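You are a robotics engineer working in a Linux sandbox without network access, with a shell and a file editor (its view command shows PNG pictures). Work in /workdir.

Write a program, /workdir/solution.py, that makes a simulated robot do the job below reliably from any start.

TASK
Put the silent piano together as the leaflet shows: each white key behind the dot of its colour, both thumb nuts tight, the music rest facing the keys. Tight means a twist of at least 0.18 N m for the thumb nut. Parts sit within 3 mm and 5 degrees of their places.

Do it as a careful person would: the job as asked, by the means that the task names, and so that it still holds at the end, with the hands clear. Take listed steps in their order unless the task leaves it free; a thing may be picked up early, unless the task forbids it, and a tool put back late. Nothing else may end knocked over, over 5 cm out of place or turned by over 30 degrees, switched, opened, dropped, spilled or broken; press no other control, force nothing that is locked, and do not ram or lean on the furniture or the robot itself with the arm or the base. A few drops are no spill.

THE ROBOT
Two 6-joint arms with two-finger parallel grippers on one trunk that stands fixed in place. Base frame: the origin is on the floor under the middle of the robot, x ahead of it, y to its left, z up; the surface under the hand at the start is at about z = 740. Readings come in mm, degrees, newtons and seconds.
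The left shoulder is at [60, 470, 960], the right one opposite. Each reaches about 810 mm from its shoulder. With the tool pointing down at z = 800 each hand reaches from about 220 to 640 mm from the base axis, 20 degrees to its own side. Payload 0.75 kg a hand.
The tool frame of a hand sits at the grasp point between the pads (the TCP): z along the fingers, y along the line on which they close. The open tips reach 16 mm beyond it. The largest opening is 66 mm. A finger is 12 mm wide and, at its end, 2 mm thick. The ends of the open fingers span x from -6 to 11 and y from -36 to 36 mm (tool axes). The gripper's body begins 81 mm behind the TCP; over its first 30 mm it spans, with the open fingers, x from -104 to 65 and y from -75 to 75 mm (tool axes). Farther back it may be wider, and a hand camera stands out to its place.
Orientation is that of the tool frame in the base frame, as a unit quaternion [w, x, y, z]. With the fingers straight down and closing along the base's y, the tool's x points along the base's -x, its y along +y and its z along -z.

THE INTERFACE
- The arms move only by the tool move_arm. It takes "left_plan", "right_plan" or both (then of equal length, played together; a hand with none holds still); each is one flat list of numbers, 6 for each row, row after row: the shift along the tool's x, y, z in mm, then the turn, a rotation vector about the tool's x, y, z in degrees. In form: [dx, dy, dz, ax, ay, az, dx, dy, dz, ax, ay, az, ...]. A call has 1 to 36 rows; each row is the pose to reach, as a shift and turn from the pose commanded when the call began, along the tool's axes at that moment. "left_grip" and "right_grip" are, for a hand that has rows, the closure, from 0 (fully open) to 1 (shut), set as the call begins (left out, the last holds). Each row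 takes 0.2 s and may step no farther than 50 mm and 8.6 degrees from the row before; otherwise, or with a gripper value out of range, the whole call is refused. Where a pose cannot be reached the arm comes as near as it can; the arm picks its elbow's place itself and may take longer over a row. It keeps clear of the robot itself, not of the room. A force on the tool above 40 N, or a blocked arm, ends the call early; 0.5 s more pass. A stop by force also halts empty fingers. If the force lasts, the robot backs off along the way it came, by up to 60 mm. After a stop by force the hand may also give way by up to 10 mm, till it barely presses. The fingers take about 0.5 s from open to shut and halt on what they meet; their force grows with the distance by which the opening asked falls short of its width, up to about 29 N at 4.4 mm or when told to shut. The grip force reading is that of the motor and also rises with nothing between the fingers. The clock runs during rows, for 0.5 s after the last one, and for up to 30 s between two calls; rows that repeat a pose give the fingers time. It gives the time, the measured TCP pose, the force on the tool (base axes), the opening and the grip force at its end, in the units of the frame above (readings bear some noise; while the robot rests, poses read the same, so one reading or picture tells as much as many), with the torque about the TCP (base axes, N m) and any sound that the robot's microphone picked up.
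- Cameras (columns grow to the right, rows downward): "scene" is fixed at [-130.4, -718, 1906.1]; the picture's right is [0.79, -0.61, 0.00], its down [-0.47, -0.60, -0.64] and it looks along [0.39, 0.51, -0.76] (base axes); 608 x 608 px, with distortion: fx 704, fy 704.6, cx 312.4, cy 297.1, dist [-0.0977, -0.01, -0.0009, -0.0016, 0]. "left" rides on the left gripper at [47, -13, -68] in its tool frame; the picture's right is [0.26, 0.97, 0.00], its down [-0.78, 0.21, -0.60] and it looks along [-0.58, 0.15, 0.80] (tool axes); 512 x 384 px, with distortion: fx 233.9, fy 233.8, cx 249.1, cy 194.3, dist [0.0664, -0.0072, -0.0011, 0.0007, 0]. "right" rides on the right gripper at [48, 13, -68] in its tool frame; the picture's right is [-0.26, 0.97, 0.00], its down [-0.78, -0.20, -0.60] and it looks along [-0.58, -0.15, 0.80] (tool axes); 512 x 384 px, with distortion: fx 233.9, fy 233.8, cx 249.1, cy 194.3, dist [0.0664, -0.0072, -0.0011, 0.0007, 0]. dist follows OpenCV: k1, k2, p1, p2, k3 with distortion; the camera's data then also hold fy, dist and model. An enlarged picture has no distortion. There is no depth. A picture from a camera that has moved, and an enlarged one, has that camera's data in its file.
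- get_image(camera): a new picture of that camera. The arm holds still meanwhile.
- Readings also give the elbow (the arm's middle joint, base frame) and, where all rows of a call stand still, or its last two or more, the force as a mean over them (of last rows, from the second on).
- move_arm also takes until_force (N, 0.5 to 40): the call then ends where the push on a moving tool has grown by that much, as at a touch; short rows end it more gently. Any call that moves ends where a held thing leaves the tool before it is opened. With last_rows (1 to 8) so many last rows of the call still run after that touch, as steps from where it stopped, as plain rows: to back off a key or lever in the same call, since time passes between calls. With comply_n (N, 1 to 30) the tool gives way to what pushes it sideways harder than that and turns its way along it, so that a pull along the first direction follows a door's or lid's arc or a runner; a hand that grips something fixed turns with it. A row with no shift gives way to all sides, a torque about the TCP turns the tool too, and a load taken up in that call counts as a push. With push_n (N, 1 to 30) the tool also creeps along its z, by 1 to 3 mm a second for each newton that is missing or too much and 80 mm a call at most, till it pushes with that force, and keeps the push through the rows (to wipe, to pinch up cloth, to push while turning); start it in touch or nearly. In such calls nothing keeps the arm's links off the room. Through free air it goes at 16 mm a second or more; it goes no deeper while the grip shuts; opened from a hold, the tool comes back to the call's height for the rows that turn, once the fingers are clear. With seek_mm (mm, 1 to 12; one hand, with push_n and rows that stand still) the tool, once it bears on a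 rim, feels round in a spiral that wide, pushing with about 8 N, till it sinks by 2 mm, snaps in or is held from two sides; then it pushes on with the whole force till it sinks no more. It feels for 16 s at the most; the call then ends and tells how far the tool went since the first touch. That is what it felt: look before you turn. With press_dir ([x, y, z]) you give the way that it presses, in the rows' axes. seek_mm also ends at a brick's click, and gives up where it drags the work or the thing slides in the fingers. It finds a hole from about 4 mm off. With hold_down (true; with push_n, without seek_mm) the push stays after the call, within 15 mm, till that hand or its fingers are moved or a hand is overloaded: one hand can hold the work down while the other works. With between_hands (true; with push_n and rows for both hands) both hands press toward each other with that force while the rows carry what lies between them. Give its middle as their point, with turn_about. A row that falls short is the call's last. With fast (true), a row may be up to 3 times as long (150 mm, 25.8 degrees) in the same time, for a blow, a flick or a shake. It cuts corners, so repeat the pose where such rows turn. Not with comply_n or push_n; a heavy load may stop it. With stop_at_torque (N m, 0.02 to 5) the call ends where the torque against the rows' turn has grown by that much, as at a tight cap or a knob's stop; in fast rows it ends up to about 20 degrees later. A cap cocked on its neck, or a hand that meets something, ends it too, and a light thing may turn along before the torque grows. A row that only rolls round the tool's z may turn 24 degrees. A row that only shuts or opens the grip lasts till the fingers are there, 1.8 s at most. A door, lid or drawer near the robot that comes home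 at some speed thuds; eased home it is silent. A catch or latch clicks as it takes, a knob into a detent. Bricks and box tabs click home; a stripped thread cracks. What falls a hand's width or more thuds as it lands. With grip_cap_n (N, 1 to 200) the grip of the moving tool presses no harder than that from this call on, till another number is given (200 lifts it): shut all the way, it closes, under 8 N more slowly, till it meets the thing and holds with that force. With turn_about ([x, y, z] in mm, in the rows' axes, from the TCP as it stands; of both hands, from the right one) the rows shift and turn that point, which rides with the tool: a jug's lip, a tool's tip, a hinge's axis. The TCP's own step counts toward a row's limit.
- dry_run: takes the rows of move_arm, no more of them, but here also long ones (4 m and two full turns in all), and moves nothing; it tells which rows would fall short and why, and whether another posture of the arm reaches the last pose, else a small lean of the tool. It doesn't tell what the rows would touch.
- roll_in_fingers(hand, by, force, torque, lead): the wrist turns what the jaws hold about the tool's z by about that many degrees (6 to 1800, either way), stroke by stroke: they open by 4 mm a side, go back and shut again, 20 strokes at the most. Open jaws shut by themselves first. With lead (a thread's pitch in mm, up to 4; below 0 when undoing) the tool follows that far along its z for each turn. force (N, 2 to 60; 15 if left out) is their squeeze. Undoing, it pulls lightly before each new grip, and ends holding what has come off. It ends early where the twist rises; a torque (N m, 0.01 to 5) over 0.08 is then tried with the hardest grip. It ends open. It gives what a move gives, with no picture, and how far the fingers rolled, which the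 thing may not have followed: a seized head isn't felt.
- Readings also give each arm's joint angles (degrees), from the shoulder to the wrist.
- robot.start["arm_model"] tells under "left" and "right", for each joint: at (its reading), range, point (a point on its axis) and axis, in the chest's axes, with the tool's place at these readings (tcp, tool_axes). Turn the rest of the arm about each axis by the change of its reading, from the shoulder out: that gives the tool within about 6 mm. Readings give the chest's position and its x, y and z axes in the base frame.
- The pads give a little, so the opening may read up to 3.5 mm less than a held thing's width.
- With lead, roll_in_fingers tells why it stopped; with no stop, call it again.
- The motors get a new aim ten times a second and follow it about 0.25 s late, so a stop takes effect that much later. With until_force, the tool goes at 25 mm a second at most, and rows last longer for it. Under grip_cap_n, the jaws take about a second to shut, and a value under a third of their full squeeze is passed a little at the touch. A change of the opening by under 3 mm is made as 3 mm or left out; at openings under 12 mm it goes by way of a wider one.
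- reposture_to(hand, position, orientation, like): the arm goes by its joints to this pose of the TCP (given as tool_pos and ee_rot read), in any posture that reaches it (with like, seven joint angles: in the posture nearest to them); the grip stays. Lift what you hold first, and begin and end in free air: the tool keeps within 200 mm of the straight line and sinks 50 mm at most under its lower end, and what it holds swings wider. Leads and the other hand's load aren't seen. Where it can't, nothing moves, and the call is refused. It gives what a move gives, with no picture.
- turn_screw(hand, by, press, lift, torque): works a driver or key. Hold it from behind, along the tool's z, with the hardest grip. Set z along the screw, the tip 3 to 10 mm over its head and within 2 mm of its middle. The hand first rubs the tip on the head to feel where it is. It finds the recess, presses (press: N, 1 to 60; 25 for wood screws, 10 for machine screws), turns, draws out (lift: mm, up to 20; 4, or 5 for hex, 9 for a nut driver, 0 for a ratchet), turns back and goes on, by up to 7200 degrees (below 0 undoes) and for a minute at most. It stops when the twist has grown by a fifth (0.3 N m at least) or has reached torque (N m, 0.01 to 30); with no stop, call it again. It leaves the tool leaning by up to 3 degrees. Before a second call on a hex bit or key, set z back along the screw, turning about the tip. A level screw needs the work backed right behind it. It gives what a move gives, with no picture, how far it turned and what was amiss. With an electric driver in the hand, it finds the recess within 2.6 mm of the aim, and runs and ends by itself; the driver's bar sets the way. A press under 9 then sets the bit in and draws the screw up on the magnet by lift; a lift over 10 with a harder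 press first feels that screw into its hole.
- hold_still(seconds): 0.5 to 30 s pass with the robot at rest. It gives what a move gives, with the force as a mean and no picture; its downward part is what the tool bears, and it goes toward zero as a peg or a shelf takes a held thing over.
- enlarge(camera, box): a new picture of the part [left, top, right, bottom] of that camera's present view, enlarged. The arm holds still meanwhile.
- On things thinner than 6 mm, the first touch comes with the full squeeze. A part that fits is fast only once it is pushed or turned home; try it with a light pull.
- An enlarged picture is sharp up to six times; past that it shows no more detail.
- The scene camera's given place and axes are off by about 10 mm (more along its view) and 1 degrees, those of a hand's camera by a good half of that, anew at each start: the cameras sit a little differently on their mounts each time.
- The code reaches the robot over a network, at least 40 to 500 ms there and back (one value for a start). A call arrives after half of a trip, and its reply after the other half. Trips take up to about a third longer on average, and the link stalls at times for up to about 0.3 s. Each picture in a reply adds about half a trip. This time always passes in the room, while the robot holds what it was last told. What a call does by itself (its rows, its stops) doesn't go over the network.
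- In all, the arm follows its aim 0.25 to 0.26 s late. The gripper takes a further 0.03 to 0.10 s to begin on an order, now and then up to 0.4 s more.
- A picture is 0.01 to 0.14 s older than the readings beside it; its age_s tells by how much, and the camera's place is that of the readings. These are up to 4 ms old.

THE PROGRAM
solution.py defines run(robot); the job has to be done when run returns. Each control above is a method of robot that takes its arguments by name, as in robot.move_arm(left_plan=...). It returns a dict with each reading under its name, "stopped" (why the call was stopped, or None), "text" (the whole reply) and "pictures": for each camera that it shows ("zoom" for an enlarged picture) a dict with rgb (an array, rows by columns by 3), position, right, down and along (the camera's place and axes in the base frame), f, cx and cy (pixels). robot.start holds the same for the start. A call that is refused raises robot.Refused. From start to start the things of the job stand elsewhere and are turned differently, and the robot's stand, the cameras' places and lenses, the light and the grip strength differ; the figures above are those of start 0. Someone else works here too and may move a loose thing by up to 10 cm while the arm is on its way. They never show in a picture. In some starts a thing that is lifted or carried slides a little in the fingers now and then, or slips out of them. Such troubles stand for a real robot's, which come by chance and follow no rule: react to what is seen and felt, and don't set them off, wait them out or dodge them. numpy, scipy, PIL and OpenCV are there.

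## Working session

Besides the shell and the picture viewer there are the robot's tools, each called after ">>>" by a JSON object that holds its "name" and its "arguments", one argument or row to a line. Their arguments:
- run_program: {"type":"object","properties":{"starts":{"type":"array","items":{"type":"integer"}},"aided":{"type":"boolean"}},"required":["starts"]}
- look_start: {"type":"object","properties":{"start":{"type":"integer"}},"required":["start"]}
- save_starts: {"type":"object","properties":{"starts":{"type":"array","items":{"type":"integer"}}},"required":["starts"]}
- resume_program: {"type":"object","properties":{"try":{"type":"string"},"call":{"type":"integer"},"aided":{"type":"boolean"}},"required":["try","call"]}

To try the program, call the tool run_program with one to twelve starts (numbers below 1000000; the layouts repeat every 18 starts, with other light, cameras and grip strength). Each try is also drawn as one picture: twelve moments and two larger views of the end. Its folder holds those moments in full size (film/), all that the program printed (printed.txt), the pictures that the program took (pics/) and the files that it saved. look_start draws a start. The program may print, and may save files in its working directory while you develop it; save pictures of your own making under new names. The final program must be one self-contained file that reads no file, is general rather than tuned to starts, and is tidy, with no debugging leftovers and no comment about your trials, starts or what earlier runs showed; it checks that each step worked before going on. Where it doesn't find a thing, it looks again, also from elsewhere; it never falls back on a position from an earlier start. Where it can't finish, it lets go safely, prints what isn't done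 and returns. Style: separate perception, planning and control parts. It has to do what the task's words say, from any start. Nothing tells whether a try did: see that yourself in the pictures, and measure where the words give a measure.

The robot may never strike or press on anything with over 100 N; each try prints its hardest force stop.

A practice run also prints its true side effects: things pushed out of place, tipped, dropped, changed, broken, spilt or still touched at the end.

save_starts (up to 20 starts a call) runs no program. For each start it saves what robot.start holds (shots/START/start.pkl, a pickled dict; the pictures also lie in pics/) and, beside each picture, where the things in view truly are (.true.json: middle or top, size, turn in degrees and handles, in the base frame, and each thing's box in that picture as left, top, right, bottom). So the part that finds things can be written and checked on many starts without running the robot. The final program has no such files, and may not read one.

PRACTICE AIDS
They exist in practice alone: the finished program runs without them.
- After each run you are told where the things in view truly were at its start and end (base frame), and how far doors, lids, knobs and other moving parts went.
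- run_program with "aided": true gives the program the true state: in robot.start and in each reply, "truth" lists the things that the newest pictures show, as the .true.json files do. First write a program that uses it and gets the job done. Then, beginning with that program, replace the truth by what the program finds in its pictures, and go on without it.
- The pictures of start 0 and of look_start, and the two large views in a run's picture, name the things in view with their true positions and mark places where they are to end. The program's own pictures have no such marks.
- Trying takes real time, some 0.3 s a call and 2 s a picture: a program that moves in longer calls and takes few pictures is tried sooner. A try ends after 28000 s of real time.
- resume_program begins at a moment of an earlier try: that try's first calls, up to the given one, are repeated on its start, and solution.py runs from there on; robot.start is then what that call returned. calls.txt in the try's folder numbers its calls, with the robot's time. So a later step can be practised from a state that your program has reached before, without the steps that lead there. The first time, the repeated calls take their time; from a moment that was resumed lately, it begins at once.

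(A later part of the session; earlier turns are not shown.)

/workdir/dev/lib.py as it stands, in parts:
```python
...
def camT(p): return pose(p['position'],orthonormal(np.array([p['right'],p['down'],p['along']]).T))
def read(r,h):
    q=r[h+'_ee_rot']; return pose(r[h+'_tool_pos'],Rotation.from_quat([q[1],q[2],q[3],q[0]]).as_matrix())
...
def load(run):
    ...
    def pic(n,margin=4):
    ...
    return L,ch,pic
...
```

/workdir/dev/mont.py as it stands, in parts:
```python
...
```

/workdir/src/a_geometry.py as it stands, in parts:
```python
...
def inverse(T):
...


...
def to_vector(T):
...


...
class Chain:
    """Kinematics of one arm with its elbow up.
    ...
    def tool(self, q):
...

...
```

View /workdir/tmp/v.png

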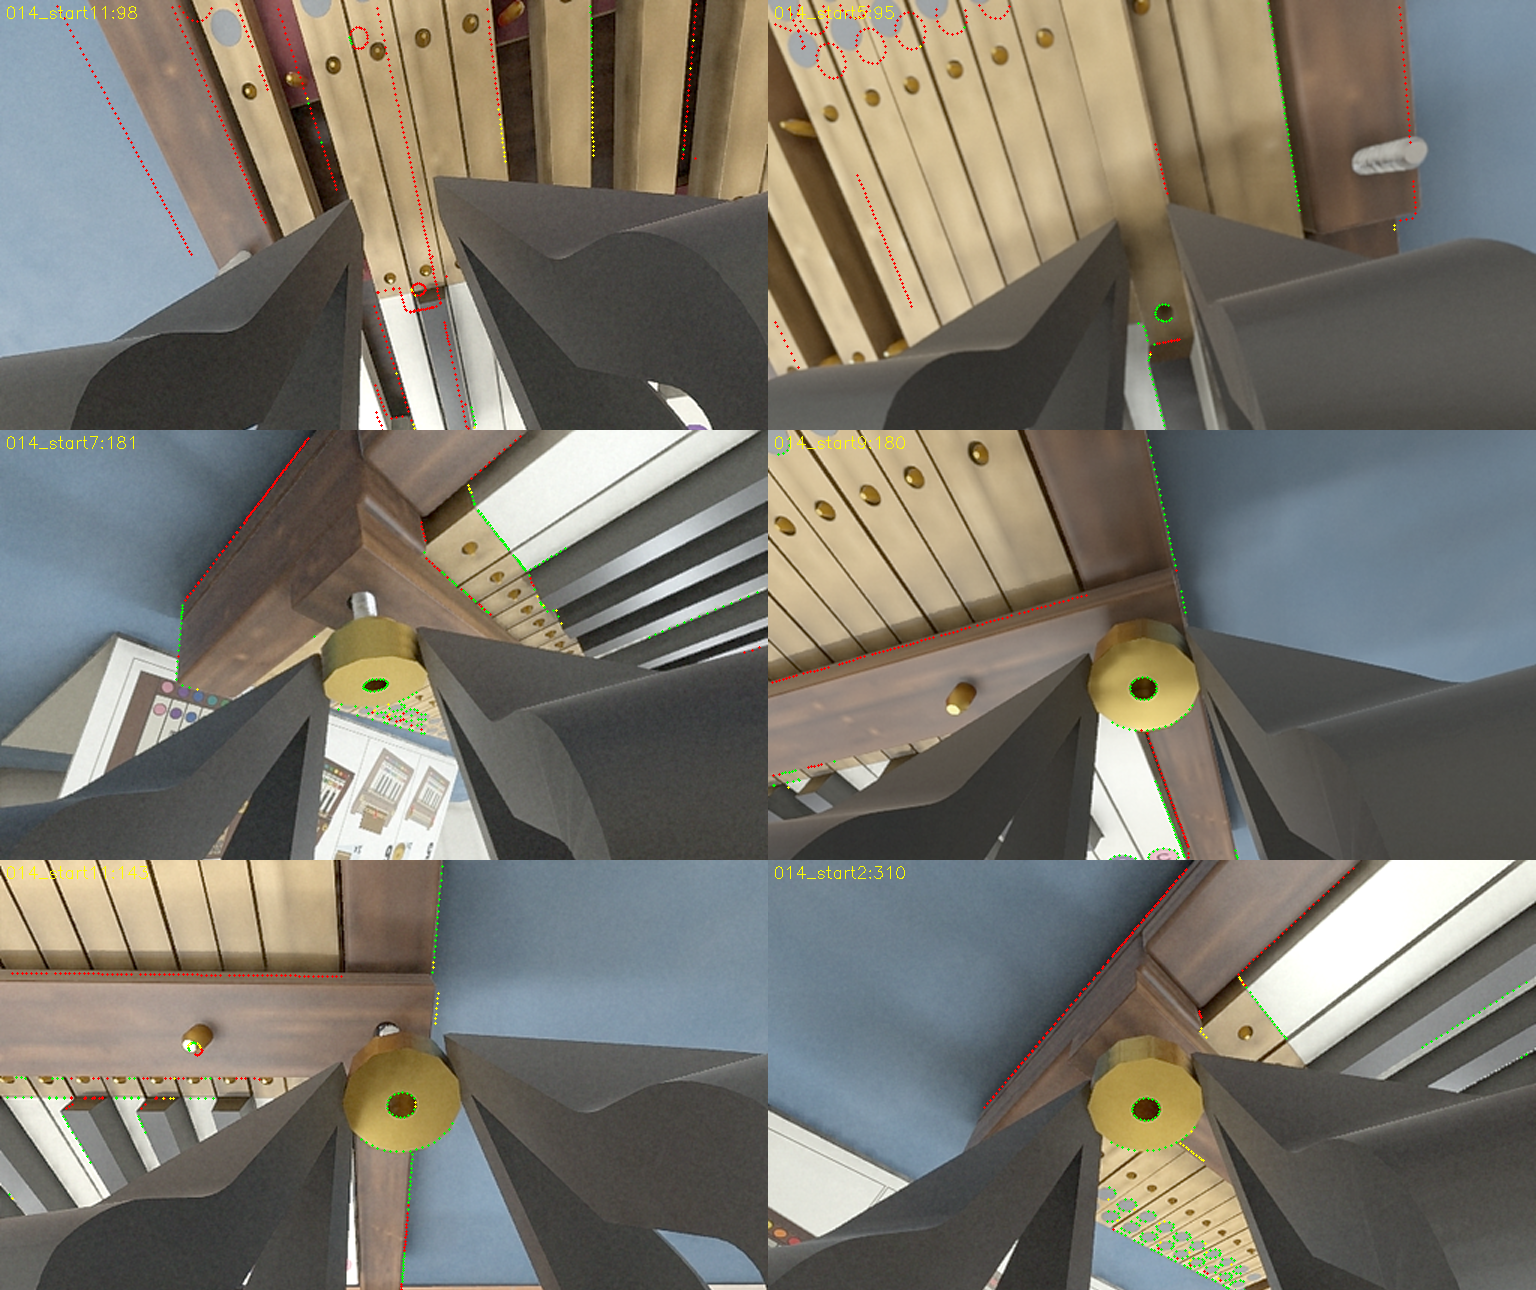

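```bash
cd /workdir && cat > tmp/b3.py <<'E'
exec(open('/workdir/dev/lib.py').read())
for s in (1,2,4,5,7,9,11):
    L,ch,pic=load('runs/014_start%d'%s); C=L['calls']; out=[]
    for n in range(min(len(L['pics']),260)):
        d=L['pics'][n]; h=d['hand']; nom=Chain(ch[h].shoulder); v=to_vector(inverse(nom.tool(d['q'])@ch[h].mount)@camT(d)); out.append(np.linalg.norm(v[:3]))
        if out[-1]>0.8: print(s,n,'call',d['call'],v,{k:d[k] for k in d if k in('age_s',)})
    print(s,np.percentile(out,[50,90,99,100]))
    t=0
    for i,(nm,kw,r) in enumerate(C):
        if 'clock' not in r: continue
        rows=len(kw.get('left_plan',kw.get('right_plan',[])))//6
        if nm=='move_arm' and r['clock']-t>0.2*rows+9 and r['clock']<1400: print('   long',i,rows,round(r['clock']-t,1),C[i-1][0],[l for l in r['text'].split('\n') if not l.startswith(('left_','right_','chest','clock')) and 'joints allow' not in l])
        t=r['clock']
print(L['pics'][3].keys(), C[4][2].keys())
E
python3 tmp/b3.py | cut -c1-220
```

```text
1 3 call 12 [ 0.19 -0.87 -0.45  0.04 -0.   -0.07] {'age_s': 0.031}
1 6 call 20 [-0.65 -0.74 -0.17  0.04 -0.03 -0.04] {'age_s': 0.026}
1 8 call 24 [-0.37 -0.78 -0.71  0.05 -0.03 -0.09] {'age_s': 0.023}
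1 10 call 30 [ 0.06 -0.66 -0.53  0.03 -0.   -0.04] {'age_s': 0.026}
1 11 call 34 [ 0.64  1.18  0.07  0.08 -0.13 -0.01] {'age_s': 0.023}
1 13 call 39 [-0.27  1.15  0.46  0.02 -0.05 -0.05] {'age_s': 0.039}
1 14 call 42 [ 1.28  0.47  0.09 -0.01 -0.06 -0.01] {'age_s': 0.029}
1 15 call 44 [ 1.12  0.64  0.39 -0.02 -0.12 -0.01] {'age_s': 0.029}
1 16 call 47 [ 0.06 -0.93 -0.3   0.08 -0.04 -0.06] {'age_s': 0.048}
1 17 call 49 [ 0.06 -1.04 -0.17  0.04 -0.08 -0.05] {'age_s': 0.026}
1 19 call 54 [ 0.48  0.94  0.16  0.08 -0.09 -0.07] {'age_s': 0.029}
1 20 call 56 [ 0.92  0.4  -0.    0.05 -0.15  0.  ] {'age_s': 0.047}
1 21 call 59 [ 1.16  0.93  0.26  0.06 -0.13 -0.02] {'age_s': 0.028}
1 22 call 61 [ 0.74  1.09  0.27  0.05 -0.06 -0.09] {'age_s': 0.034}
1 23 call 66 [ 0.97  1.08  0.13  0.03 -0.1  -0.02] {'age_s': 0.046}
1 24 call 68 [ 0.89  0.98  0.47  0.03 -0.1  -0.05] {'age_s': 0.038}
1 25 call 70 [ 1.19  0.72  0.36  0.07 -0.13 -0.04] {'age_s': 0.045}
1 26 call 72 [ 0.94  1.01  0.37  0.06 -0.11 -0.05] {'age_s': 0.031}
1 27 call 75 [ 0.81  1.22  0.42  0.03 -0.12 -0.01] {'age_s': 0.039}
1 28 call 77 [ 0.11  1.09  0.75  0.14 -0.11 -0.11] {'age_s': 0.02}
1 29 call 82 [ 0.93  1.09  0.78  0.04 -0.06 -0.07] {'age_s': 0.025}
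1 30 call 84 [ 0.97  1.15  0.48  0.07 -0.1  -0.06] {'age_s': 0.046}
1 31 call 86 [ 0.71  0.89  0.89  0.09 -0.1  -0.1 ] {'age_s': 0.049}
1 32 call 88 [ 0.87  1.28  0.68  0.03 -0.08 -0.06] {'age_s': 0.025}
1 33 call 91 [ 1.    1.    0.56  0.03 -0.11 -0.02] {'age_s': 0.04}
1 34 call 93 [ 0.98  0.95  0.47  0.05 -0.1  -0.05] {'age_s': 0.02}
1 35 call 98 [ 1.16  1.17  0.47  0.04 -0.07  0.  ] {'age_s': 0.038}
1 36 call 100 [ 0.94  0.8   0.42  0.04 -0.1  -0.01] {'age_s': 0.02}
1 37 call 104 [ 0.83  1.11  0.18  0.02 -0.11  0.  ] {'age_s': 0.033}
1 38 call 106 [ 0.72  0.91  0.67  0.08 -0.05 -0.13] {'age_s': 0.046}
1 39 call 109 [ 0.88  0.98  0.41  0.02 -0.1  -0.04] {'age_s': 0.031}
1 41 call 117 [-0.13 -0.64 -0.6   0.06 -0.09 -0.04] {'age_s': 0.032}
1 42 call 122 [ 0.01 -0.73 -0.49  0.05 -0.04 -0.08] {'age_s': 0.049}
1 43 call 125 [ 0.96  1.31  0.42  0.01 -0.08 -0.06] {'age_s': 0.031}
1 44 call 129 [ 1.12  1.21  0.25  0.05 -0.12 -0.03] {'age_s': 0.023}
1 45 call 131 [ 1.    0.94  0.57  0.02 -0.06 -0.06] {'age_s': 0.023}
1 46 call 134 [ 1.01  1.13  0.52  0.   -0.09 -0.03] {'age_s': 0.043}
1 47 call 136 [ 0.78  0.97  0.33  0.06 -0.11 -0.05] {'age_s': 0.023}
1 48 call 139 [ 1.    1.37  0.03  0.06 -0.13 -0.01] {'age_s': 0.044}
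1 49 call 142 [ 0.14 -0.99 -0.49  0.08 -0.05 -0.04] {'age_s': 0.045}
1 50 call 146 [ 0.89  0.49 -2.57  0.16  0.14  0.11] {'age_s': 0.03}
1 52 call 155 [ 1.09  0.19  0.37 -0.01 -0.08 -0.  ] {'age_s': 0.045}
1 53 call 159 [ 1.11  0.31  0.13 -0.05 -0.11  0.02] {'age_s': 0.03}
1 54 call 161 [ 1.03  1.29  0.46  0.03 -0.16 -0.03] {'age_s': 0.029}
1 55 call 164 [ 1.32  1.03  1.05 -0.01 -0.08 -0.05] {'age_s': 0.025}
1 56 call 166 [ 0.84  1.27  0.32  0.02 -0.09 -0.04] {'age_s': 0.029}
1 57 call 169 [ 0.92  1.35  0.28  0.03 -0.13 -0.02] {'age_s': 0.051}
1 58 call 173 [-0.11 -0.85 -0.61  0.06 -0.02 -0.09] {'age_s': 0.042}
1 61 call 186 [ 1.12  0.27  0.5   0.01 -0.11 -0.03] {'age_s': 0.025}
1 62 call 191 [ 1.14 -0.07  0.11 -0.04 -0.1   0.02] {'age_s': 0.027}
1 63 call 193 [ 0.82  1.05  0.35  0.02 -0.08 -0.02] {'age_s': 0.036}
1 64 call 195 [ 0.82  1.18  0.42  0.06 -0.1  -0.06] {'age_s': 0.046}
1 65 call 197 [ 0.99  0.94  0.49  0.1  -0.09 -0.05] {'age_s': 0.05}
1 66 call 200 [ 0.98  1.08  0.03  0.04 -0.12 -0.05] {'age_s': 0.045}
1 67 call 204 [-0.18 -0.76 -0.65  0.07 -0.01 -0.09] {'age_s': 0.031}
1 70 call 217 [-0.02  0.62  0.58  0.14 -0.1   0.  ] {'age_s': 0.03}
1 71 call 221 [-0.23  1.07  0.42  0.09 -0.05 -0.01] {'age_s': 0.048}
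1 72 call 224 [ 0.74  1.17  0.12  0.07 -0.16 -0.1 ] {'age_s': 0.036}
1 73 call 227 [ 1.52  0.83  0.49  0.07 -0.08 -0.07] {'age_s': 0.049}
1 74 call 229 [ 1.02  1.16  0.58  0.02 -0.13 -0.01] {'age_s': 0.042}
1 75 call 232 [ 0.92  1.32  0.19 -0.   -0.14 -0.02] {'age_s': 0.019}
1 76 call 237 [ 0.96  1.24  0.02  0.08 -0.07 -0.08] {'age_s': 0.039}
1 78 call 244 [-0.35 -0.61 -0.46  0.06 -0.04 -0.08] {'age_s': 0.022}
1 80 call 253 [-0.24  0.81  0.34  0.07 -0.02 -0.04] {'age_s': 0.049}
1 81 call 257 [-0.37  1.03  0.45  0.06 -0.01 -0.06] {'age_s': 0.051}
1 82 call 260 [ 1.25  0.62  1.25  0.08  0.05 -0.06] {'age_s': 0.025}
1 83 call 262 [ 0.85  1.13  0.54  0.05 -0.09 -0.07] {'age_s': 0.05}
1 84 call 264 [ 1.06  1.14  0.57  0.05 -0.14 -0.04] {'age_s': 0.03}
1 85 call 268 [ 0.49  1.43  0.43  0.04 -0.09 -0.04] {'age_s': 0.034}
1 86 call 270 [ 0.85  0.92  0.64  0.02 -0.06 -0.06] {'age_s': 0.023}
1 87 call 272 [ 0.91  1.32  0.63  0.08 -0.17 -0.05] {'age_s': 0.049}
1 88 call 275 [ 0.85  0.96  0.44  0.04 -0.07 -0.05] {'age_s': 0.021}
1 100 call 308 [ 0.89  1.22  0.45  0.07 -0.1   0.05] {'age_s': 0.043}
1 101 call 312 [ 0.79  1.14  0.02  0.07 -0.05 -0.05] {'age_s': 0.044}
1 102 call 316 [ 0.61  1.22  0.83  0.   -0.23 -0.08] {'age_s': 0.019}
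1 103 call 318 [ 1.37  0.9   0.4   0.04 -0.12 -0.01] {'age_s': 0.034}
1 104 call 320 [ 0.87  1.39  0.48  0.05 -0.12 -0.09] {'age_s': 0.02}
1 105 call 324 [ 0.71  1.11  0.63  0.05 -0.07 -0.08] {'age_s': 0.05}
1 106 call 326 [ 0.86  1.1   1.09  0.04 -0.15 -0.13] {'age_s': 0.028}
1 107 call 328 [ 0.88  1.14  0.46  0.01 -0.12 -0.02] {'age_s': 0.034}
1 108 call 332 [ 1.13  0.81 -0.17  0.07 -0.14 -0.01] {'age_s': 0.028}
1 109 call 334 [ 0.81  1.23  0.97  0.   -0.05 -0.06] {'age_s': 0.023}
1 110 call 336 [ 0.71  1.07  0.34  0.09 -0.1  -0.04] {'age_s': 0.023}
1 111 call 344 [ 0.33  0.94  0.    0.1  -0.02 -0.08] {'age_s': 0.04}
1 112 call 346 [ 0.57  1.37  0.41  0.03 -0.11 -0.02] {'age_s': 0.034}
1 113 call 351 [ 0.7   1.32  0.13  0.08 -0.08 -0.02] {'age_s': 0.042}
1 114 call 354 [ 0.99  1.14  0.21  0.04 -0.06 -0.04] {'age_s': 0.033}
1 115 call 358 [ 1.21  1.2   0.38  0.02 -0.06 -0.03] {'age_s': 0.03}
1 116 call 360 [ 0.79  0.86  0.38  0.04 -0.09 -0.04] {'age_s': 0.023}
1 117 call 364 [ 0.93  0.68  0.72 -0.   -0.13 -0.01] {'age_s': 0.023}
1 118 call 368 [ 0.91  1.18  0.59  0.01 -0.11 -0.08] {'age_s': 0.043}
1 119 call 370 [ 0.79  1.38  0.45  0.06 -0.11 -0.06] {'age_s': 0.039}
1 120 call 374 [ 0.64  1.5   0.16  0.06 -0.2  -0.17] {'age_s': 0.033}
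1 121 call 378 [ 0.84  1.34  0.52  0.04 -0.07 -0.08] {'age_s': 0.036}
1 122 call 380 [ 0.74  0.83  0.18  0.04 -0.12 -0.06] {'age_s': 0.025}
1 123 call 388 [ 0.45  1.07  0.29  0.04 -0.06 -0.06] {'age_s': 0.027}
1 124 call 390 [-0.23  1.43  0.43  0.01  0.15  0.02] {'age_s': 0.05}
1 125 call 394 [ 0.23  1.51 -0.58  0.17 -0.09 -0.03] {'age_s': 0.019}
1 126 call 397 [ 0.94  0.91  0.64  0.07 -0.1  -0.05] {'age_s': 0.033}
1 127 call 402 [ 1.15  0.97  0.59  0.01 -0.07 -0.02] {'age_s': 0.022}
1 128 call 404 [ 0.67  0.9   0.64  0.05 -0.11 -0.09] {'age_s': 0.048}
1 129 call 407 [ 0.7   1.53  0.03  0.09 -0.1  -0.11] {'age_s': 0.033}
1 130 call 409 [ 1.33  0.71  0.14  0.07 -0.15  0.1 ] {'age_s': 0.038}
1 137 call 426 [-0.51  0.89  0.32  0.1  -0.02 -0.05] {'age_s': 0.035}
1 143 call 449 [ 0.76  1.22  0.07  0.07 -0.13 -0.04] {'age_s': 0.042}
1 144 call 451 [ 0.84  0.39  0.18 -0.01 -0.11 -0.06] {'age_s': 0.033}
1 146 call 455 [ 1.09 -0.    0.08 -0.07 -0.09  0.01] {'age_s': 0.052}
1 149 call 461 [-0.16  1.01  0.2   0.08 -0.01 -0.05] {'age_s': 0.045}
1 151 call 465 [ 0.31  1.34 -0.2   0.11 -0.1   0.01] {'age_s': 0.036}
1 153 call 471 [-0.39  0.7   0.16  0.05  0.02 -0.  ] {'age_s': 0.024}
1 154 call 474 [ 0.01  0.95  0.15  0.29 -0.28 -0.16] {'age_s': 0.019}
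1 155 call 478 [-0.14 -1.04 -0.14  0.04 -0.07 -0.01] {'age_s': 0.034}
1 157 call 484 [ 0.42 -0.64 -0.34  0.11 -0.03 -0.09] {'age_s': 0.043}
1 158 call 487 [ 0.6   1.11  0.2   0.04 -0.08 -0.09] {'age_s': 0.041}
1 159 call 489 [ 0.34  1.1  -0.18  0.17 -0.04 -0.16] {'age_s': 0.023}
1 160 call 491 [ 0.88  0.78  0.26  0.01 -0.12 -0.07] {'age_s': 0.045}
1 162 call 495 [ 0.95 -0.02 -0.02 -0.02 -0.05 -0.03] {'age_s': 0.031}
1 164 call 499 [-0.2   0.92 -0.01  0.02 -0.1  -0.01] {'age_s': 0.033}
1 166 call 503 [ 1.05 -0.08  0.18  0.   -0.09 -0.01] {'age_s': 0.019}
1 167 call 505 [ 0.49  1.77 -0.36  0.1  -0.11  0.01] {'age_s': 0.05}
1 168 call 507 [ 0.71  0.98  0.04 -0.01 -0.14 -0.06] {'age_s': 0.038}
1 173 call 517 [-0.    1.31  0.08  0.08 -0.07 -0.06] {'age_s': 0.039}
1 176 call 526 [-0.76 -0.43  0.18 -0.03 -0.1  -0.05] {'age_s': 0.026}
1 179 call 534 [-0.75 -0.57 -0.24  0.03 -0.05 -0.14] {'age_s': 0.026}
1 183 call 543 [ 1.15  0.11  0.18  0.05 -0.1  -0.11] {'age_s': 0.031}
1 184 call 545 [ 0.48  1.2  -0.13  0.07 -0.12 -0.04] {'age_s': 0.023}
1 185 call 547 [ 0.5   1.22  0.39  0.04 -0.09 -0.04] {'age_s': 0.031}
1 186 call 549 [ 0.51  1.13  0.29  0.04 -0.09 -0.08] {'age_s': 0.023}
1 187 call 551 [ 0.36  1.08  0.02  0.12 -0.17  0.01] {'age_s': 0.048}
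1 188 call 553 [ 1.02  0.78  0.2  -0.   -0.15  0.01] {'age_s': 0.044}
1 189 call 555 [ 0.98 -0.07  0.46 -0.03 -0.06 -0.01] {'age_s': 0.029}
1 194 call 565 [ 0.3   1.5   0.25  0.01 -0.08  0.04] {'age_s': 0.043}
1 195 call 567 [ 0.36  1.15  0.27  0.09 -0.13 -0.  ] {'age_s': 0.046}
1 199 call 579 [ 0.77  1.    0.05  0.04 -0.11 -0.04] {'age_s': 0.023}
1 200 call 582 [-0.72 -0.32 -0.3   0.03 -0.05 -0.08] {'age_s': 0.025}
1 202 call 588 [ 1.07 -0.    0.25  0.02 -0.07 -0.05] {'age_s': 0.027}
1 203 call 590 [ 0.4   1.35  0.55 -0.07 -0.18 -0.1 ] {'age_s': 0.041}
1 204 call 592 [ 0.97  0.74  0.01  0.05 -0.08 -0.04] {'age_s': 0.032}
1 205 call 594 [ 1.14  0.14  0.09  0.03 -0.14 -0.02] {'age_s': 0.021}
1 211 call 606 [ 1.06  0.01  0.24  0.02 -0.07 -0.07] {'age_s': 0.041}
1 212 call 608 [ 0.54  1.33 -0.02  0.05 -0.13  0.02] {'age_s': 0.034}
1 213 call 610 [ 0.28  1.13  0.3   0.07 -0.12 -0.01] {'age_s': 0.045}
1 214 call 612 [ 0.58  1.28  0.39  0.08 -0.13 -0.08] {'age_s': 0.048}
1 215 call 614 [ 0.63  0.82  0.33  0.04 -0.12 -0.03] {'age_s': 0.02}
1 216 call 616 [ 0.78 -0.31  0.29 -0.03 -0.09  0.03] {'age_s': 0.023}
1 218 call 621 [ 0.25 -0.81 -0.19  0.1  -0.05 -0.02] {'age_s': 0.031}
1 219 call 624 [ 0.79  0.29  0.07 -0.02 -0.09 -0.02] {'age_s': 0.045}
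1 220 call 627 [-0.37 -0.86 -0.05  0.06 -0.07 -0.05] {'age_s': 0.04}
1 225 call 643 [ 0.48  0.91  0.33  0.04 -0.08 -0.03] {'age_s': 0.036}
1 226 call 645 [ 1.11  0.89  0.32  0.01 -0.09 -0.07] {'age_s': 0.037}
1 228 call 649 [ 0.81 -0.01  0.21 -0.01 -0.08 -0.07] {'age_s': 0.022}
1 230 call 653 [-0.16  0.9   0.12  0.05 -0.06 -0.02] {'age_s': 0.047}
1 232 call 657 [ 0.97  0.04  0.11 -0.01 -0.14 -0.02] {'age_s': 0.043}
1 233 call 659 [ 0.09  1.3   0.36  0.06 -0.13 -0.06] {'age_s': 0.035}
1 234 call 661 [ 1.26  0.48 -0.03  0.02 -0.11  0.04] {'age_s': 0.027}
1 237 call 667 [ 0.07  1.07  0.28  0.05 -0.09  0.  ] {'age_s': 0.035}
1 239 call 671 [ 0.41  1.36  0.3   0.05 -0.14 -0.01] {'age_s': 0.031}
1 242 call 680 [ 0.3   1.28  0.39  0.08 -0.12 -0.04] {'age_s': 0.035}
1 243 call 684 [-0.26 -0.7  -0.41  0.06 -0.02  0.  ] {'age_s': 0.044}
1 248 call 697 [ 1.26 -0.13  0.56  0.03 -0.08 -0.08] {'age_s': 0.046}
1 249 call 699 [ 0.46  1.2  -0.14  0.06 -0.11 -0.01] {'age_s': 0.032}
1 250 call 701 [ 0.98  0.8   0.48 -0.02 -0.16  0.  ] {'age_s': 0.05}
1 251 call 703 [ 0.32  1.1   0.21  0.11 -0.13 -0.03] {'age_s': 0.032}
1 252 call 705 [ 1.21  0.67  0.31 -0.   -0.1  -0.  ] {'age_s': 0.043}
1 253 call 707 [ 0.38  1.16 -0.04  0.08 -0.12 -0.05] {'age_s': 0.039}
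1 254 call 709 [ 0.93  0.83  0.23 -0.02 -0.1  -0.04] {'age_s': 0.02}
1 256 call 713 [ 1.14  0.15  0.16 -0.01 -0.08 -0.07] {'age_s': 0.027}
1 258 call 717 [-0.03  0.84 -0.11  0.07 -0.06 -0.02] {'age_s': 0.031}
1 259 call 719 [-0.01  0.94  0.12  0.07 -0.12 -0.01] {'age_s': 0.044}
1 [1.08 1.62 1.87 2.77]
   long 296 9 13.9 enlarge []
2 2 call 10 [-0.75  0.33  0.11 -0.02  0.06  0.03] {'age_s': 0.029}
2 3 call 12 [-0.77 -0.02 -0.46  0.01  0.07  0.02] {'age_s': 0.043}
2 4 call 15 [-0.38  0.56 -0.64  0.    0.03  0.06] {'age_s': 0.024}
2 7 call 21 [-1.12  0.39 -0.26  0.01  0.05  0.05] {'age_s': 0.028}
2 8 call 23 [-0.79 -0.14  0.07 -0.    0.08  0.08] {'age_s': 0.044}
2 9 call 27 [ 0.85 -0.18 -0.02 -0.    0.18 -0.14] {'age_s': 0.054}
2 13 call 36 [ 0.32 -0.94 -0.06  0.05  0.    0.  ] {'age_s': 0.044}
2 18 call 49 [ 1.18 -0.83  0.44  0.02  0.08  0.01] {'age_s': 0.042}
2 20 call 57 [-1.36  0.49 -0.55  0.09  0.15  0.01] {'age_s': 0.025}
2 21 call 59 [-0.84 -0.04 -0.16  0.02  0.09  0.11] {'age_s': 0.043}
2 23 call 63 [-0.87  0.22 -0.03  0.03 -0.01  0.11] {'age_s': 0.055}
2 24 call 66 [-0.77 -0.11 -1.29  0.04  0.13  0.08] {'age_s': 0.031}
2 25 call 68 [-0.98  0.14 -0.12 -0.01 -0.02  0.07] {'age_s': 0.037}
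2 26 call 73 [-1.04  0.16 -0.3  -0.01  0.04  0.07] {'age_s': 0.025}
2 27 call 75 [-0.92 -0.01  0.54 -0.02  0.04  0.1 ] {'age_s': 0.039}
2 28 call 78 [-0.86  0.39 -0.14  0.01  0.03  0.07] {'age_s': 0.022}
2 29 call 80 [-0.87  0.17 -0.19  0.05  0.01  0.07] {'age_s': 0.051}
2 30 call 83 [-0.77 -0.06 -0.52  0.03  0.06  0.1 ] {'age_s': 0.044}
2 31 call 86 [ 1.44 -0.43  0.58  0.02  0.08  0.03] {'age_s': 0.053}
2 32 call 90 [ 1.28 -0.24 -0.13  0.01  0.01  0.02] {'age_s': 0.033}
2 33 call 92 [ 1.33 -0.41  0.24 -0.    0.04  0.03] {'age_s': 0.043}
2 34 call 94 [ 1.42 -0.45  0.19 -0.    0.04  0.08] {'age_s': 0.036}
2 35 call 96 [ 1.38 -0.38 -0.05  0.02  0.03  0.02] {'age_s': 0.038}
2 36 call 99 [ 1.02 -0.12 -0.88  0.08 -0.    0.01] {'age_s': 0.026}
2 39 call 110 [-0.96  0.03 -0.21 -0.02  0.05  0.08] {'age_s': 0.031}
2 40 call 112 [-1.12  0.04  0.16  0.03  0.02  0.1 ] {'age_s': 0.038}
2 41 call 114 [-0.85  0.31 -0.25  0.01  0.08  0.08] {'age_s': 0.024}
2 42 call 117 [-0.8   0.05 -0.27 -0.02  0.03  0.07] {'age_s': 0.033}
2 44 call 123 [ 0.25  0.46 -0.71 -0.11 -0.    0.03] {'age_s': 0.052}
2 45 call 125 [ 1.11 -1.86  3.45  0.15  0.22  0.09] {'age_s': 0.033}
2 50 call 141 [ 1.22 -0.33 -0.48  0.05 -0.02 -0.01] {'age_s': 0.05}
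2 51 call 145 [ 1.26 -0.18 -0.35  0.01  0.05  0.01] {'age_s': 0.03}
2 52 call 147 [ 1.23 -0.34 -0.19  0.03  0.03  0.02] {'age_s': 0.029}
2 53 call 150 [ 1.4  -0.59 -0.12  0.04  0.04  0.07] {'age_s': 0.026}
2 54 call 152 [ 1.72 -0.61  0.94  0.14  0.15 -0.13] {'age_s': 0.025}
2 55 call 155 [ 1.23 -0.55 -0.89  0.06 -0.   -0.02] {'age_s': 0.03}
2 57 call 163 [-0.7   0.24 -0.37  0.05  0.02  0.11] {'age_s': 0.049}
2 59 call 172 [0.86 0.06 0.   0.04 0.06 0.03] {'age_s': 0.023}
2 61 call 179 [ 1.55 -0.53 -0.04  0.03  0.08  0.02] {'age_s': 0.027}
2 62 call 181 [ 1.45 -0.71  0.14  0.02  0.09 -0.  ] {'age_s': 0.05}
2 63 call 183 [ 1.43 -0.53  0.79  0.04  0.09 -0.01] {'age_s': 0.022}
2 64 call 186 [ 1.36 -0.35 -0.35  0.08  0.01  0.03] {'age_s': 0.04}
2 65 call 189 [-0.77  0.28 -0.14  0.03  0.01  0.08] {'age_s': 0.023}
2 66 call 193 [-0.94  0.21 -0.16 -0.01  0.02  0.06] {'age_s': 0.043}
2 68 call 202 [0.79 0.28 0.18 0.01 0.02 0.04] {'age_s': 0.054}
2 70 call 209 [ 1.49 -0.45 -0.09  0.05  0.03 -0.01] {'age_s': 0.046}
2 71 call 211 [ 1.53 -0.35  0.02  0.02  0.07  0.07] {'age_s': 0.048}
2 72 call 213 [ 1.2  -0.51 -0.17  0.04  0.01 -0.03] {'age_s': 0.05}
< truncated lines 220-1061 >
....78 1.26 0.82 0.07 0.09 0.13] {'age_s': 0.048}
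9 166 call 533 [-0.24  0.92  1.11 -0.02  0.09  0.13] {'age_s': 0.049}
9 168 call 537 [-0.72  0.66  1.04 -0.03  0.09  0.05] {'age_s': 0.037}
9 169 call 541 [-0.73  0.89  0.57 -0.03  0.1   0.09] {'age_s': 0.052}
9 170 call 544 [0.77 1.13 1.14 0.08 0.11 0.08] {'age_s': 0.031}
9 171 call 549 [0.72 0.96 1.19 0.05 0.19 0.07] {'age_s': 0.034}
9 172 call 553 [0.85 0.65 1.42 0.04 0.14 0.16] {'age_s': 0.036}
9 173 call 555 [0.88 1.15 1.03 0.07 0.13 0.16] {'age_s': 0.04}
9 174 call 563 [-0.22  0.85  0.61 -0.01  0.08  0.11] {'age_s': 0.052}
9 176 call 567 [-0.31  0.4   0.75 -0.04  0.12  0.1 ] {'age_s': 0.051}
9 177 call 572 [-0.81  0.8   0.68 -0.01  0.01  0.05] {'age_s': 0.02}
9 178 call 575 [0.81 0.99 0.78 0.07 0.16 0.08] {'age_s': 0.025}
9 179 call 579 [0.88 0.6  1.55 0.02 0.16 0.17] {'age_s': 0.022}
9 180 call 581 [0.79 0.95 1.31 0.05 0.12 0.12] {'age_s': 0.029}
9 182 call 591 [ 0.   -0.23  0.81  0.1   0.   -0.04] {'age_s': 0.035}
9 185 call 600 [0.6  1.09 0.95 0.08 0.15 0.13] {'age_s': 0.05}
9 186 call 602 [0.38 0.97 1.58 0.01 0.2  0.16] {'age_s': 0.043}
9 187 call 604 [0.9  0.83 1.11 0.06 0.15 0.07] {'age_s': 0.051}
9 192 call 622 [ 0.77  0.83  1.13  0.05  0.29 -0.1 ] {'age_s': 0.027}
9 193 call 627 [0.65 1.35 1.23 0.19 0.2  0.22] {'age_s': 0.042}
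9 196 call 638 [-0.44  0.84  1.16 -0.03  0.05  0.11] {'age_s': 0.02}
9 197 call 642 [-0.69  0.71  0.91 -0.01  0.12  0.07] {'age_s': 0.051}
9 198 call 645 [ 0.42  0.73  1.31  0.06  0.26 -0.03] {'age_s': 0.022}
9 199 call 649 [0.67 0.97 1.18 0.06 0.11 0.13] {'age_s': 0.034}
9 200 call 651 [0.56 0.98 1.2  0.11 0.11 0.1 ] {'age_s': 0.02}
9 201 call 659 [-0.65  0.76  0.97 -0.06  0.08  0.05] {'age_s': 0.047}
9 202 call 661 [ 0.18 -0.32  0.73  0.04  0.01  0.04] {'age_s': 0.051}
9 203 call 663 [-0.73  0.44  0.63 -0.05  0.07  0.  ] {'age_s': 0.048}
9 204 call 667 [-0.66  0.51  0.52 -0.    0.03  0.07] {'age_s': 0.028}
9 205 call 670 [0.63 1.34 0.95 0.08 0.1  0.12] {'age_s': 0.046}
9 206 call 672 [0.84 1.02 1.29 0.08 0.16 0.12] {'age_s': 0.03}
9 207 call 674 [0.59 0.86 1.41 0.07 0.13 0.11] {'age_s': 0.031}
9 208 call 682 [-0.41  0.67  0.45 -0.03  0.11  0.04] {'age_s': 0.039}
9 210 call 686 [ 0.66 -0.35  0.28  0.11  0.06 -0.01] {'age_s': 0.039}
9 212 call 692 [0.91 0.99 0.93 0.05 0.12 0.11] {'age_s': 0.044}
9 213 call 697 [0.79 0.96 1.11 0.15 0.12 0.16] {'age_s': 0.022}
9 217 call 710 [ 0.81 -0.41  0.43  0.07  0.04  0.01] {'age_s': 0.037}
9 218 call 714 [ 0.86 -0.03  0.35  0.13  0.06  0.05] {'age_s': 0.034}
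9 219 call 716 [1.13 0.71 0.74 0.05 0.18 0.07] {'age_s': 0.034}
9 220 call 719 [0.78 1.05 1.12 0.03 0.13 0.11] {'age_s': 0.03}
9 221 call 721 [0.76 0.96 1.06 0.07 0.13 0.1 ] {'age_s': 0.034}
9 223 call 730 [-0.01  0.81  0.39  0.05  0.15  0.02] {'age_s': 0.051}
9 224 call 732 [1.2  0.18 0.75 0.12 0.1  0.05] {'age_s': 0.047}
9 226 call 742 [ 1.25  1.11  1.76 -0.04  0.22  0.12] {'age_s': 0.048}
9 227 call 746 [0.72 1.23 1.03 0.06 0.1  0.13] {'age_s': 0.025}
9 228 call 748 [0.86 0.79 1.32 0.07 0.11 0.1 ] {'age_s': 0.045}
9 229 call 750 [1.04 0.92 1.01 0.09 0.15 0.11] {'age_s': 0.029}
9 230 call 752 [0.81 1.07 1.3  0.07 0.13 0.12] {'age_s': 0.02}
9 231 call 759 [0.63 1.13 1.15 0.11 0.16 0.06] {'age_s': 0.05}
9 232 call 761 [-0.04  0.96  0.73  0.09  0.04  0.06] {'age_s': 0.039}
9 233 call 763 [0.95 0.25 0.55 0.13 0.14 0.02] {'age_s': 0.034}
9 234 call 767 [ 0.67  0.27  0.46  0.1   0.1  -0.  ] {'age_s': 0.038}
9 235 call 769 [0.76 0.73 1.22 0.1  0.17 0.11] {'age_s': 0.04}
9 236 call 771 [0.68 1.11 0.99 0.09 0.15 0.13] {'age_s': 0.041}
9 237 call 773 [0.73 1.23 0.92 0.13 0.15 0.11] {'age_s': 0.028}
9 238 call 780 [0.83 0.19 0.32 0.08 0.07 0.06] {'age_s': 0.032}
9 239 call 782 [0.18 1.18 0.62 0.01 0.1  0.12] {'age_s': 0.047}
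9 240 call 784 [1.12 0.49 1.03 0.14 0.12 0.08] {'age_s': 0.028}
9 241 call 788 [1.16 0.7  0.46 0.1  0.1  0.02] {'age_s': 0.035}
9 242 call 790 [0.6  0.98 0.85 0.07 0.12 0.07] {'age_s': 0.022}
9 243 call 792 [1.04 0.44 1.34 0.06 0.15 0.13] {'age_s': 0.026}
9 244 call 801 [ 1.09  0.43  0.68  0.11 -0.    0.14] {'age_s': 0.045}
9 [1.41 1.76 2.39 2.56]
11 2 call 10 [ 0.55 -0.9  -0.12  0.02 -0.14  0.02] {'age_s': 0.047}
11 3 call 12 [ 1.43 -0.21 -0.06  0.11 -0.11  0.04] {'age_s': 0.025}
11 4 call 15 [ 0.24 -0.93 -0.13 -0.   -0.14  0.05] {'age_s': 0.03}
11 6 call 19 [ 1.21  0.    0.18  0.1  -0.02 -0.01] {'age_s': 0.036}
11 7 call 21 [ 1.29 -0.51  0.07  0.08 -0.09  0.06] {'age_s': 0.044}
11 9 call 26 [-0.76 -0.71 -0.19 -0.02 -0.09 -0.02] {'age_s': 0.032}
11 10 call 29 [-1.41  0.39 -0.35 -0.03 -0.15 -0.02] {'age_s': 0.027}
11 11 call 31 [-0.89  1.    0.7  -0.08 -0.   -0.  ] {'age_s': 0.047}
11 12 call 34 [-0.51 -0.62  0.05 -0.05 -0.1  -0.05] {'age_s': 0.02}
11 13 call 36 [-1.23 -0.65  0.16 -0.03 -0.08 -0.01] {'age_s': 0.024}
11 15 call 41 [0.99 0.35 0.28 0.11 0.03 0.03] {'age_s': 0.043}
11 16 call 43 [ 1.35 -0.04  0.07  0.11 -0.04  0.03] {'age_s': 0.051}
11 17 call 45 [ 1.28 -0.28 -0.22  0.08 -0.13 -0.04] {'age_s': 0.034}
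11 18 call 47 [ 0.56 -0.8  -0.16  0.01 -0.11 -0.01] {'age_s': 0.023}
11 26 call 70 [-1.32  0.45  0.71 -0.07 -0.05  0.01] {'age_s': 0.035}
11 27 call 74 [-1.63  0.62  0.32 -0.07 -0.07 -0.04] {'age_s': 0.035}
11 28 call 76 [-1.55  0.58  0.19 -0.05 -0.06 -0.05] {'age_s': 0.048}
11 29 call 79 [-1.55  0.49 -0.15 -0.06 -0.12 -0.04] {'age_s': 0.037}
11 30 call 82 [ 1.48 -0.54 -0.53  0.06 -0.03 -0.03] {'age_s': 0.028}
11 31 call 86 [ 1.21 -0.31 -0.64  0.07 -0.04  0.01] {'age_s': 0.042}
11 32 call 88 [ 1.23 -0.34 -0.27  0.06 -0.07  0.02] {'age_s': 0.038}
11 33 call 92 [ 1.11 -0.51 -0.07  0.05 -0.06 -0.05] {'age_s': 0.023}
11 34 call 94 [ 1.27 -0.52 -0.23  0.14 -0.15  0.03] {'age_s': 0.05}
11 35 call 96 [ 1.37 -0.5  -0.36  0.07 -0.03 -0.01] {'age_s': 0.036}
11 36 call 99 [ 1.01 -0.29 -0.54  0.05 -0.08 -0.03] {'age_s': 0.039}
11 37 call 101 [ 1.09 -0.26 -0.31  0.07 -0.03 -0.  ] {'age_s': 0.049}
11 38 call 105 [ 1.15 -0.02 -0.45  0.08 -0.01  0.01] {'age_s': 0.029}
11 39 call 107 [ 1.37 -0.13 -0.04  0.04 -0.04  0.05] {'age_s': 0.048}
11 40 call 109 [ 1.2  -0.34 -0.22  0.07 -0.04  0.07] {'age_s': 0.045}
11 41 call 111 [ 1.05 -0.45  0.69  0.06 -0.12  0.01] {'age_s': 0.022}
11 42 call 114 [ 0.97 -0.37 -0.42  0.04 -0.05 -0.03] {'age_s': 0.053}
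11 43 call 116 [ 1.14 -0.21 -0.19  0.01 -0.02 -0.  ] {'age_s': 0.047}
11 44 call 120 [ 0.9  -0.19 -0.42  0.05 -0.03  0.06] {'age_s': 0.027}
11 45 call 125 [ 1.26 -0.16 -0.19  0.03 -0.04  0.03] {'age_s': 0.039}
11 49 call 141 [ 1.23 -0.38 -0.14  0.07 -0.05  0.  ] {'age_s': 0.021}
11 50 call 144 [ 1.29 -0.3  -0.11  0.07 -0.06  0.02] {'age_s': 0.04}
11 51 call 146 [ 1.34 -0.09 -0.26  0.09 -0.07  0.05] {'age_s': 0.044}
11 52 call 149 [ 1.63  0.58 -1.84  0.12  0.11  0.08] {'age_s': 0.026}
11 56 call 164 [-0.98  0.26  1.4  -0.17  0.03  0.06] {'age_s': 0.025}
11 63 call 186 [ 1.69 -0.08 -0.16  0.08 -0.12  0.1 ] {'age_s': 0.036}
11 64 call 191 [ 1.46 -0.4  -0.76  0.07  0.   -0.  ] {'age_s': 0.045}
11 65 call 196 [ 1.28 -0.08 -0.27  0.04 -0.04  0.01] {'age_s': 0.023}
11 68 call 208 [ 0.78  0.62 -0.59 -0.01  0.04  0.06] {'age_s': 0.044}
11 69 call 211 [ 0.82 -0.77 -0.26  0.05 -0.07  0.05] {'age_s': 0.052}
11 70 call 215 [ 0.99 -1.1  -0.29 -0.01 -0.12  0.07] {'age_s': 0.045}
11 71 call 221 [ 0.54 -0.73 -0.22  0.06 -0.09 -0.04] {'age_s': 0.043}
11 72 call 223 [ 0.81 -0.99 -0.4   0.06 -0.06  0.01] {'age_s': 0.051}
11 73 call 227 [ 0.72 -0.67 -0.48  0.04 -0.11  0.02] {'age_s': 0.04}
11 74 call 230 [ 1.16 -0.33  0.2   0.05 -0.1  -0.  ] {'age_s': 0.024}
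11 75 call 232 [ 1.2  -0.52  0.07  0.14 -0.09  0.03] {'age_s': 0.044}
11 76 call 234 [ 1.3  -0.39 -0.05  0.06 -0.13  0.01] {'age_s': 0.048}
11 77 call 237 [ 1.13 -0.62 -0.32  0.04 -0.07 -0.01] {'age_s': 0.03}
11 84 call 259 [ 1.28 -0.23 -0.15  0.07 -0.11  0.06] {'age_s': 0.05}
11 85 call 263 [ 1.33 -0.05 -0.28 -0.01 -0.15  0.03] {'age_s': 0.051}
11 89 call 278 [-1.45  0.8   0.4   0.01  0.    0.02] {'age_s': 0.038}
11 90 call 281 [-1.48  0.69  0.71 -0.02  0.01  0.  ] {'age_s': 0.027}
11 91 call 283 [-1.62  0.44  0.46 -0.03  0.01 -0.02] {'age_s': 0.039}
11 92 call 286 [-1.54  0.6   0.42  0.01  0.   -0.03] {'age_s': 0.043}
11 93 call 288 [-1.62  0.77  0.33 -0.07 -0.03 -0.05] {'age_s': 0.036}
11 94 call 292 [-1.49  0.63  0.19 -0.06 -0.07 -0.02] {'age_s': 0.049}
11 95 call 294 [-1.47  0.57 -0.05 -0.03 -0.09 -0.01] {'age_s': 0.026}
11 96 call 296 [-1.35  0.47  0.64 -0.05 -0.06  0.01] {'age_s': 0.036}
11 97 call 298 [-1.63  0.38  0.23 -0.04 -0.06  0.  ] {'age_s': 0.046}
11 98 call 301 [-3.54  4.47 -7.65  0.21 -0.8  -0.52] {'age_s': 0.042}
11 99 call 303 [-1.62  0.89  0.32 -0.06 -0.06 -0.07] {'age_s': 0.033}
11 100 call 307 [-1.37  0.77  0.24 -0.06 -0.04 -0.02] {'age_s': 0.045}
11 101 call 309 [-1.56  0.58  0.19 -0.04 -0.05 -0.04] {'age_s': 0.02}
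11 102 call 313 [-1.59  0.62  0.17 -0.01 -0.03 -0.03] {'age_s': 0.034}
11 103 call 315 [-1.55  0.55  0.11 -0.04 -0.04 -0.04] {'age_s': 0.019}
11 104 call 318 [-1.5   0.52 -0.09 -0.04 -0.04 -0.01] {'age_s': 0.049}
11 105 call 320 [-1.35  0.55  0.08 -0.05 -0.04 -0.02] {'age_s': 0.046}
11 106 call 322 [-1.22  0.65  0.31 -0.06 -0.12  0.01] {'age_s': 0.045}
11 107 call 325 [-1.87  0.06 -0.4   0.02 -0.08 -0.06] {'age_s': 0.03}
11 108 call 327 [-0.97  0.7  -0.23  0.03 -0.15  0.09] {'age_s': 0.035}
11 109 call 330 [-1.36  0.7   0.28 -0.   -0.1   0.02] {'age_s': 0.029}
11 110 call 334 [-1.52  0.48  0.03 -0.06 -0.07 -0.02] {'age_s': 0.038}
11 111 call 338 [-1.75  0.56 -0.11 -0.   -0.17 -0.18] {'age_s': 0.026}
11 112 call 340 [-1.37  0.45  0.43 -0.05 -0.08 -0.02] {'age_s': 0.041}
11 113 call 342 [-1.66  0.83  0.32 -0.05 -0.04 -0.06] {'age_s': 0.022}
11 114 call 345 [-1.45  0.53  0.05 -0.03 -0.07 -0.02] {'age_s': 0.038}
11 122 call 369 [-1.28  0.58  0.1  -0.08 -0.06 -0.04] {'age_s': 0.043}
11 123 call 373 [-1.72  0.97 -0.38 -0.03 -0.07 -0.03] {'age_s': 0.025}
11 124 call 375 [-1.43  0.38  0.29 -0.04 -0.1  -0.03] {'age_s': 0.04}
11 125 call 380 [-1.77  0.5   0.21 -0.01 -0.11 -0.06] {'age_s': 0.021}
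11 126 call 382 [-1.43  0.62  0.45 -0.05 -0.03 -0.07] {'age_s': 0.025}
11 127 call 384 [-1.4   0.47  0.23 -0.05 -0.09 -0.03] {'age_s': 0.046}
11 128 call 387 [-1.62  0.76 -0.5  -0.05 -0.1  -0.04] {'age_s': 0.023}
11 129 call 389 [-1.54  0.65 -0.76 -0.04 -0.17 -0.02] {'age_s': 0.022}
11 130 call 391 [-1.31  0.71  0.06 -0.06 -0.15 -0.03] {'age_s': 0.03}
11 131 call 395 [ 1.06  0.18 -0.27 -0.01 -0.05  0.03] {'age_s': 0.05}
11 132 call 399 [ 1.33 -0.1  -0.41  0.03  0.02  0.03] {'age_s': 0.03}
11 136 call 413 [ 0.56 -0.82 -0.34  0.01 -0.06  0.02] {'age_s': 0.024}
11 138 call 418 [ 0.59 -0.84 -0.28  0.   -0.02  0.  ] {'age_s': 0.051}
11 139 call 421 [ 0.36 -0.17 -2.52  0.27 -0.15 -0.08] {'age_s': 0.034}
11 140 call 423 [ 0.51 -0.4  -0.55  0.05 -0.08 -0.01] {'age_s': 0.043}
11 141 call 426 [-1.45  0.74  0.25 -0.06 -0.08  0.01] {'age_s': 0.029}
11 142 call 430 [-1.4   0.97  0.08 -0.03 -0.04 -0.02] {'age_s': 0.05}
11 143 call 432 [-1.9   0.44  0.08 -0.03 -0.04 -0.03] {'age_s': 0.039}
11 144 call 439 [-1.45  1.    0.02 -0.01 -0.12 -0.06] {'age_s': 0.043}
11 145 call 441 [-0.84  1.13 -0.06 -0.11 -0.09 -0.07] {'age_s': 0.04}
11 146 call 444 [-1.24 -0.21 -0.32  0.   -0.08  0.  ] {'age_s': 0.035}
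11 147 call 448 [-1.29 -0.26 -0.58 -0.01  0.04 -0.03] {'age_s': 0.026}
11 148 call 451 [-1.7   0.54 -0.24 -0.01 -0.09 -0.04] {'age_s': 0.023}
11 149 call 459 [-0.98 -0.23 -0.5   0.03  0.01 -0.02] {'age_s': 0.035}
11 150 call 461 [-1.18 -0.53 -0.09  0.01 -0.15 -0.04] {'age_s': 0.042}
11 151 call 463 [-0.93 -0.65 -0.36 -0.05 -0.02 -0.05] {'age_s': 0.023}
11 152 call 467 [-0.83  0.22 -1.11  0.06  0.08  0.08] {'age_s': 0.048}
11 153 call 470 [-1.87  0.66 -0.31 -0.16  0.17  0.  ] {'age_s': 0.036}
11 155 call 480 [-0.78 -0.78 -0.12  0.03 -0.15  0.01] {'age_s': 0.048}
11 157 call 486 [-0.6  -0.49 -0.47 -0.02 -0.02 -0.01] {'age_s': 0.02}
11 158 call 489 [-1.92  0.31  0.21 -0.08  0.01 -0.02] {'age_s': 0.047}
11 160 call 499 [-0.98 -0.8  -0.1   0.   -0.09 -0.04] {'age_s': 0.037}
11 163 call 508 [-1.6   0.32  0.28 -0.03 -0.03 -0.01] {'age_s': 0.035}
11 165 call 518 [-0.82 -0.96 -0.23  0.11 -0.23  0.06] {'age_s': 0.028}
11 168 call 527 [-1.73  0.62  0.15 -0.05 -0.07  0.  ] {'age_s': 0.038}
11 170 call 537 [-0.84 -0.67  0.27 -0.01 -0.03 -0.03] {'age_s': 0.046}
11 173 call 545 [-1.67  0.58  0.42 -0.07 -0.03 -0.  ] {'age_s': 0.021}
11 174 call 552 [ 0.03  0.77  0.5  -0.04 -0.01 -0.03] {'age_s': 0.02}
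11 175 call 554 [-1.83  0.6   0.26 -0.12 -0.16 -0.05] {'age_s': 0.028}
11 176 call 556 [-0.47  0.69  0.66 -0.08 -0.01  0.01] {'age_s': 0.031}
11 177 call 560 [-0.44  0.96  0.58 -0.05 -0.01  0.01] {'age_s': 0.05}
11 178 call 562 [-1.73  0.73  0.32 -0.09 -0.07 -0.05] {'age_s': 0.051}
11 179 call 569 [-0.34  0.99  0.4  -0.12 -0.04 -0.01] {'age_s': 0.029}
11 180 call 571 [-1.69  0.96  0.38 -0.1  -0.14 -0.02] {'age_s': 0.038}
11 181 call 573 [-0.36  1.11  0.52 -0.05 -0.    0.03] {'age_s': 0.021}
11 182 call 577 [-0.68  1.14  0.27 -0.09 -0.05 -0.01] {'age_s': 0.027}
11 183 call 579 [-1.9   0.55  0.16 -0.04  0.09 -0.25] {'age_s': 0.033}
11 184 call 586 [-0.8   0.89  0.73 -0.04 -0.01 -0.01] {'age_s': 0.018}
11 185 call 588 [-1.52  1.18  0.63 -0.06 -0.1  -0.06] {'age_s': 0.05}
11 186 call 590 [-1.39 -0.08  0.07 -0.19 -0.15 -0.15] {'age_s': 0.02}
11 187 call 595 [-0.65  0.77  0.64 -0.09 -0.01  0.05] {'age_s': 0.048}
11 188 call 597 [-1.75  0.19  0.   -0.02 -0.03 -0.07] {'age_s': 0.041}
11 189 call 604 [-0.89  0.77  0.39 -0.05 -0.03  0.01] {'age_s': 0.043}
11 190 call 606 [-1.5   0.68  0.07 -0.07 -0.13 -0.04] {'age_s': 0.043}
11 191 call 608 [-1.83  0.71  0.11 -0.1  -0.04  0.02] {'age_s': 0.027}
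11 192 call 612 [-2.31  0.86  0.08 -0.04 -0.01 -0.04] {'age_s': 0.049}
11 193 call 614 [-1.55  0.48 -0.11  0.    0.   -0.05] {'age_s': 0.046}
11 194 call 621 [-1.54  0.58 -0.06 -0.04 -0.02 -0.04] {'age_s': 0.048}
11 195 call 623 [-0.87  1.23  0.22 -0.09 -0.15  0.02] {'age_s': 0.027}
11 196 call 625 [-1.22  0.56  0.18 -0.06 -0.06 -0.04] {'age_s': 0.051}
11 197 call 629 [-1.3   0.82  0.49 -0.05 -0.02 -0.02] {'age_s': 0.037}
11 198 call 631 [-1.93  0.04  0.   -0.03  0.01 -0.04] {'age_s': 0.03}
11 199 call 638 [-1.39  0.45  0.26  0.01 -0.01  0.02] {'age_s': 0.029}
11 200 call 640 [-1.63 -0.33  0.09  0.01 -0.12 -0.09] {'age_s': 0.02}
11 201 call 643 [-1.55 -0.55 -0.35  0.02 -0.05 -0.04] {'age_s': 0.044}
11 202 call 647 [-1.12 -0.48 -0.5  -0.02  0.04 -0.07] {'age_s': 0.042}
11 203 call 649 [-1.19 -0.55 -0.35 -0.02 -0.03 -0.  ] {'age_s': 0.038}
11 204 call 653 [-1.03 -0.79 -0.14 -0.03 -0.06 -0.  ] {'age_s': 0.025}
11 205 call 655 [-0.87 -0.75 -0.17  0.03 -0.05 -0.02] {'age_s': 0.039}
11 206 call 658 [-1.06 -0.4  -0.23 -0.07 -0.03 -0.03] {'age_s': 0.044}
11 [1.31 1.84 2.52 9.54]
   long 147 5 31.5 move_arm []
   long 299 5 16.1 move_arm []
   long 301 13 35.4 enlarge []
dict_keys(['position', 'right', 'down', 'along', 'f', 'cx', 'cy', 'age_s', 'rgb', 'hand', 'call', 'truth', 'q', 'opening', 'gain', 'parts']) dict_keys(['stopped', 'text', 'clock', 'left_tool_pos', 'left_ee_rot', 'left_co
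```

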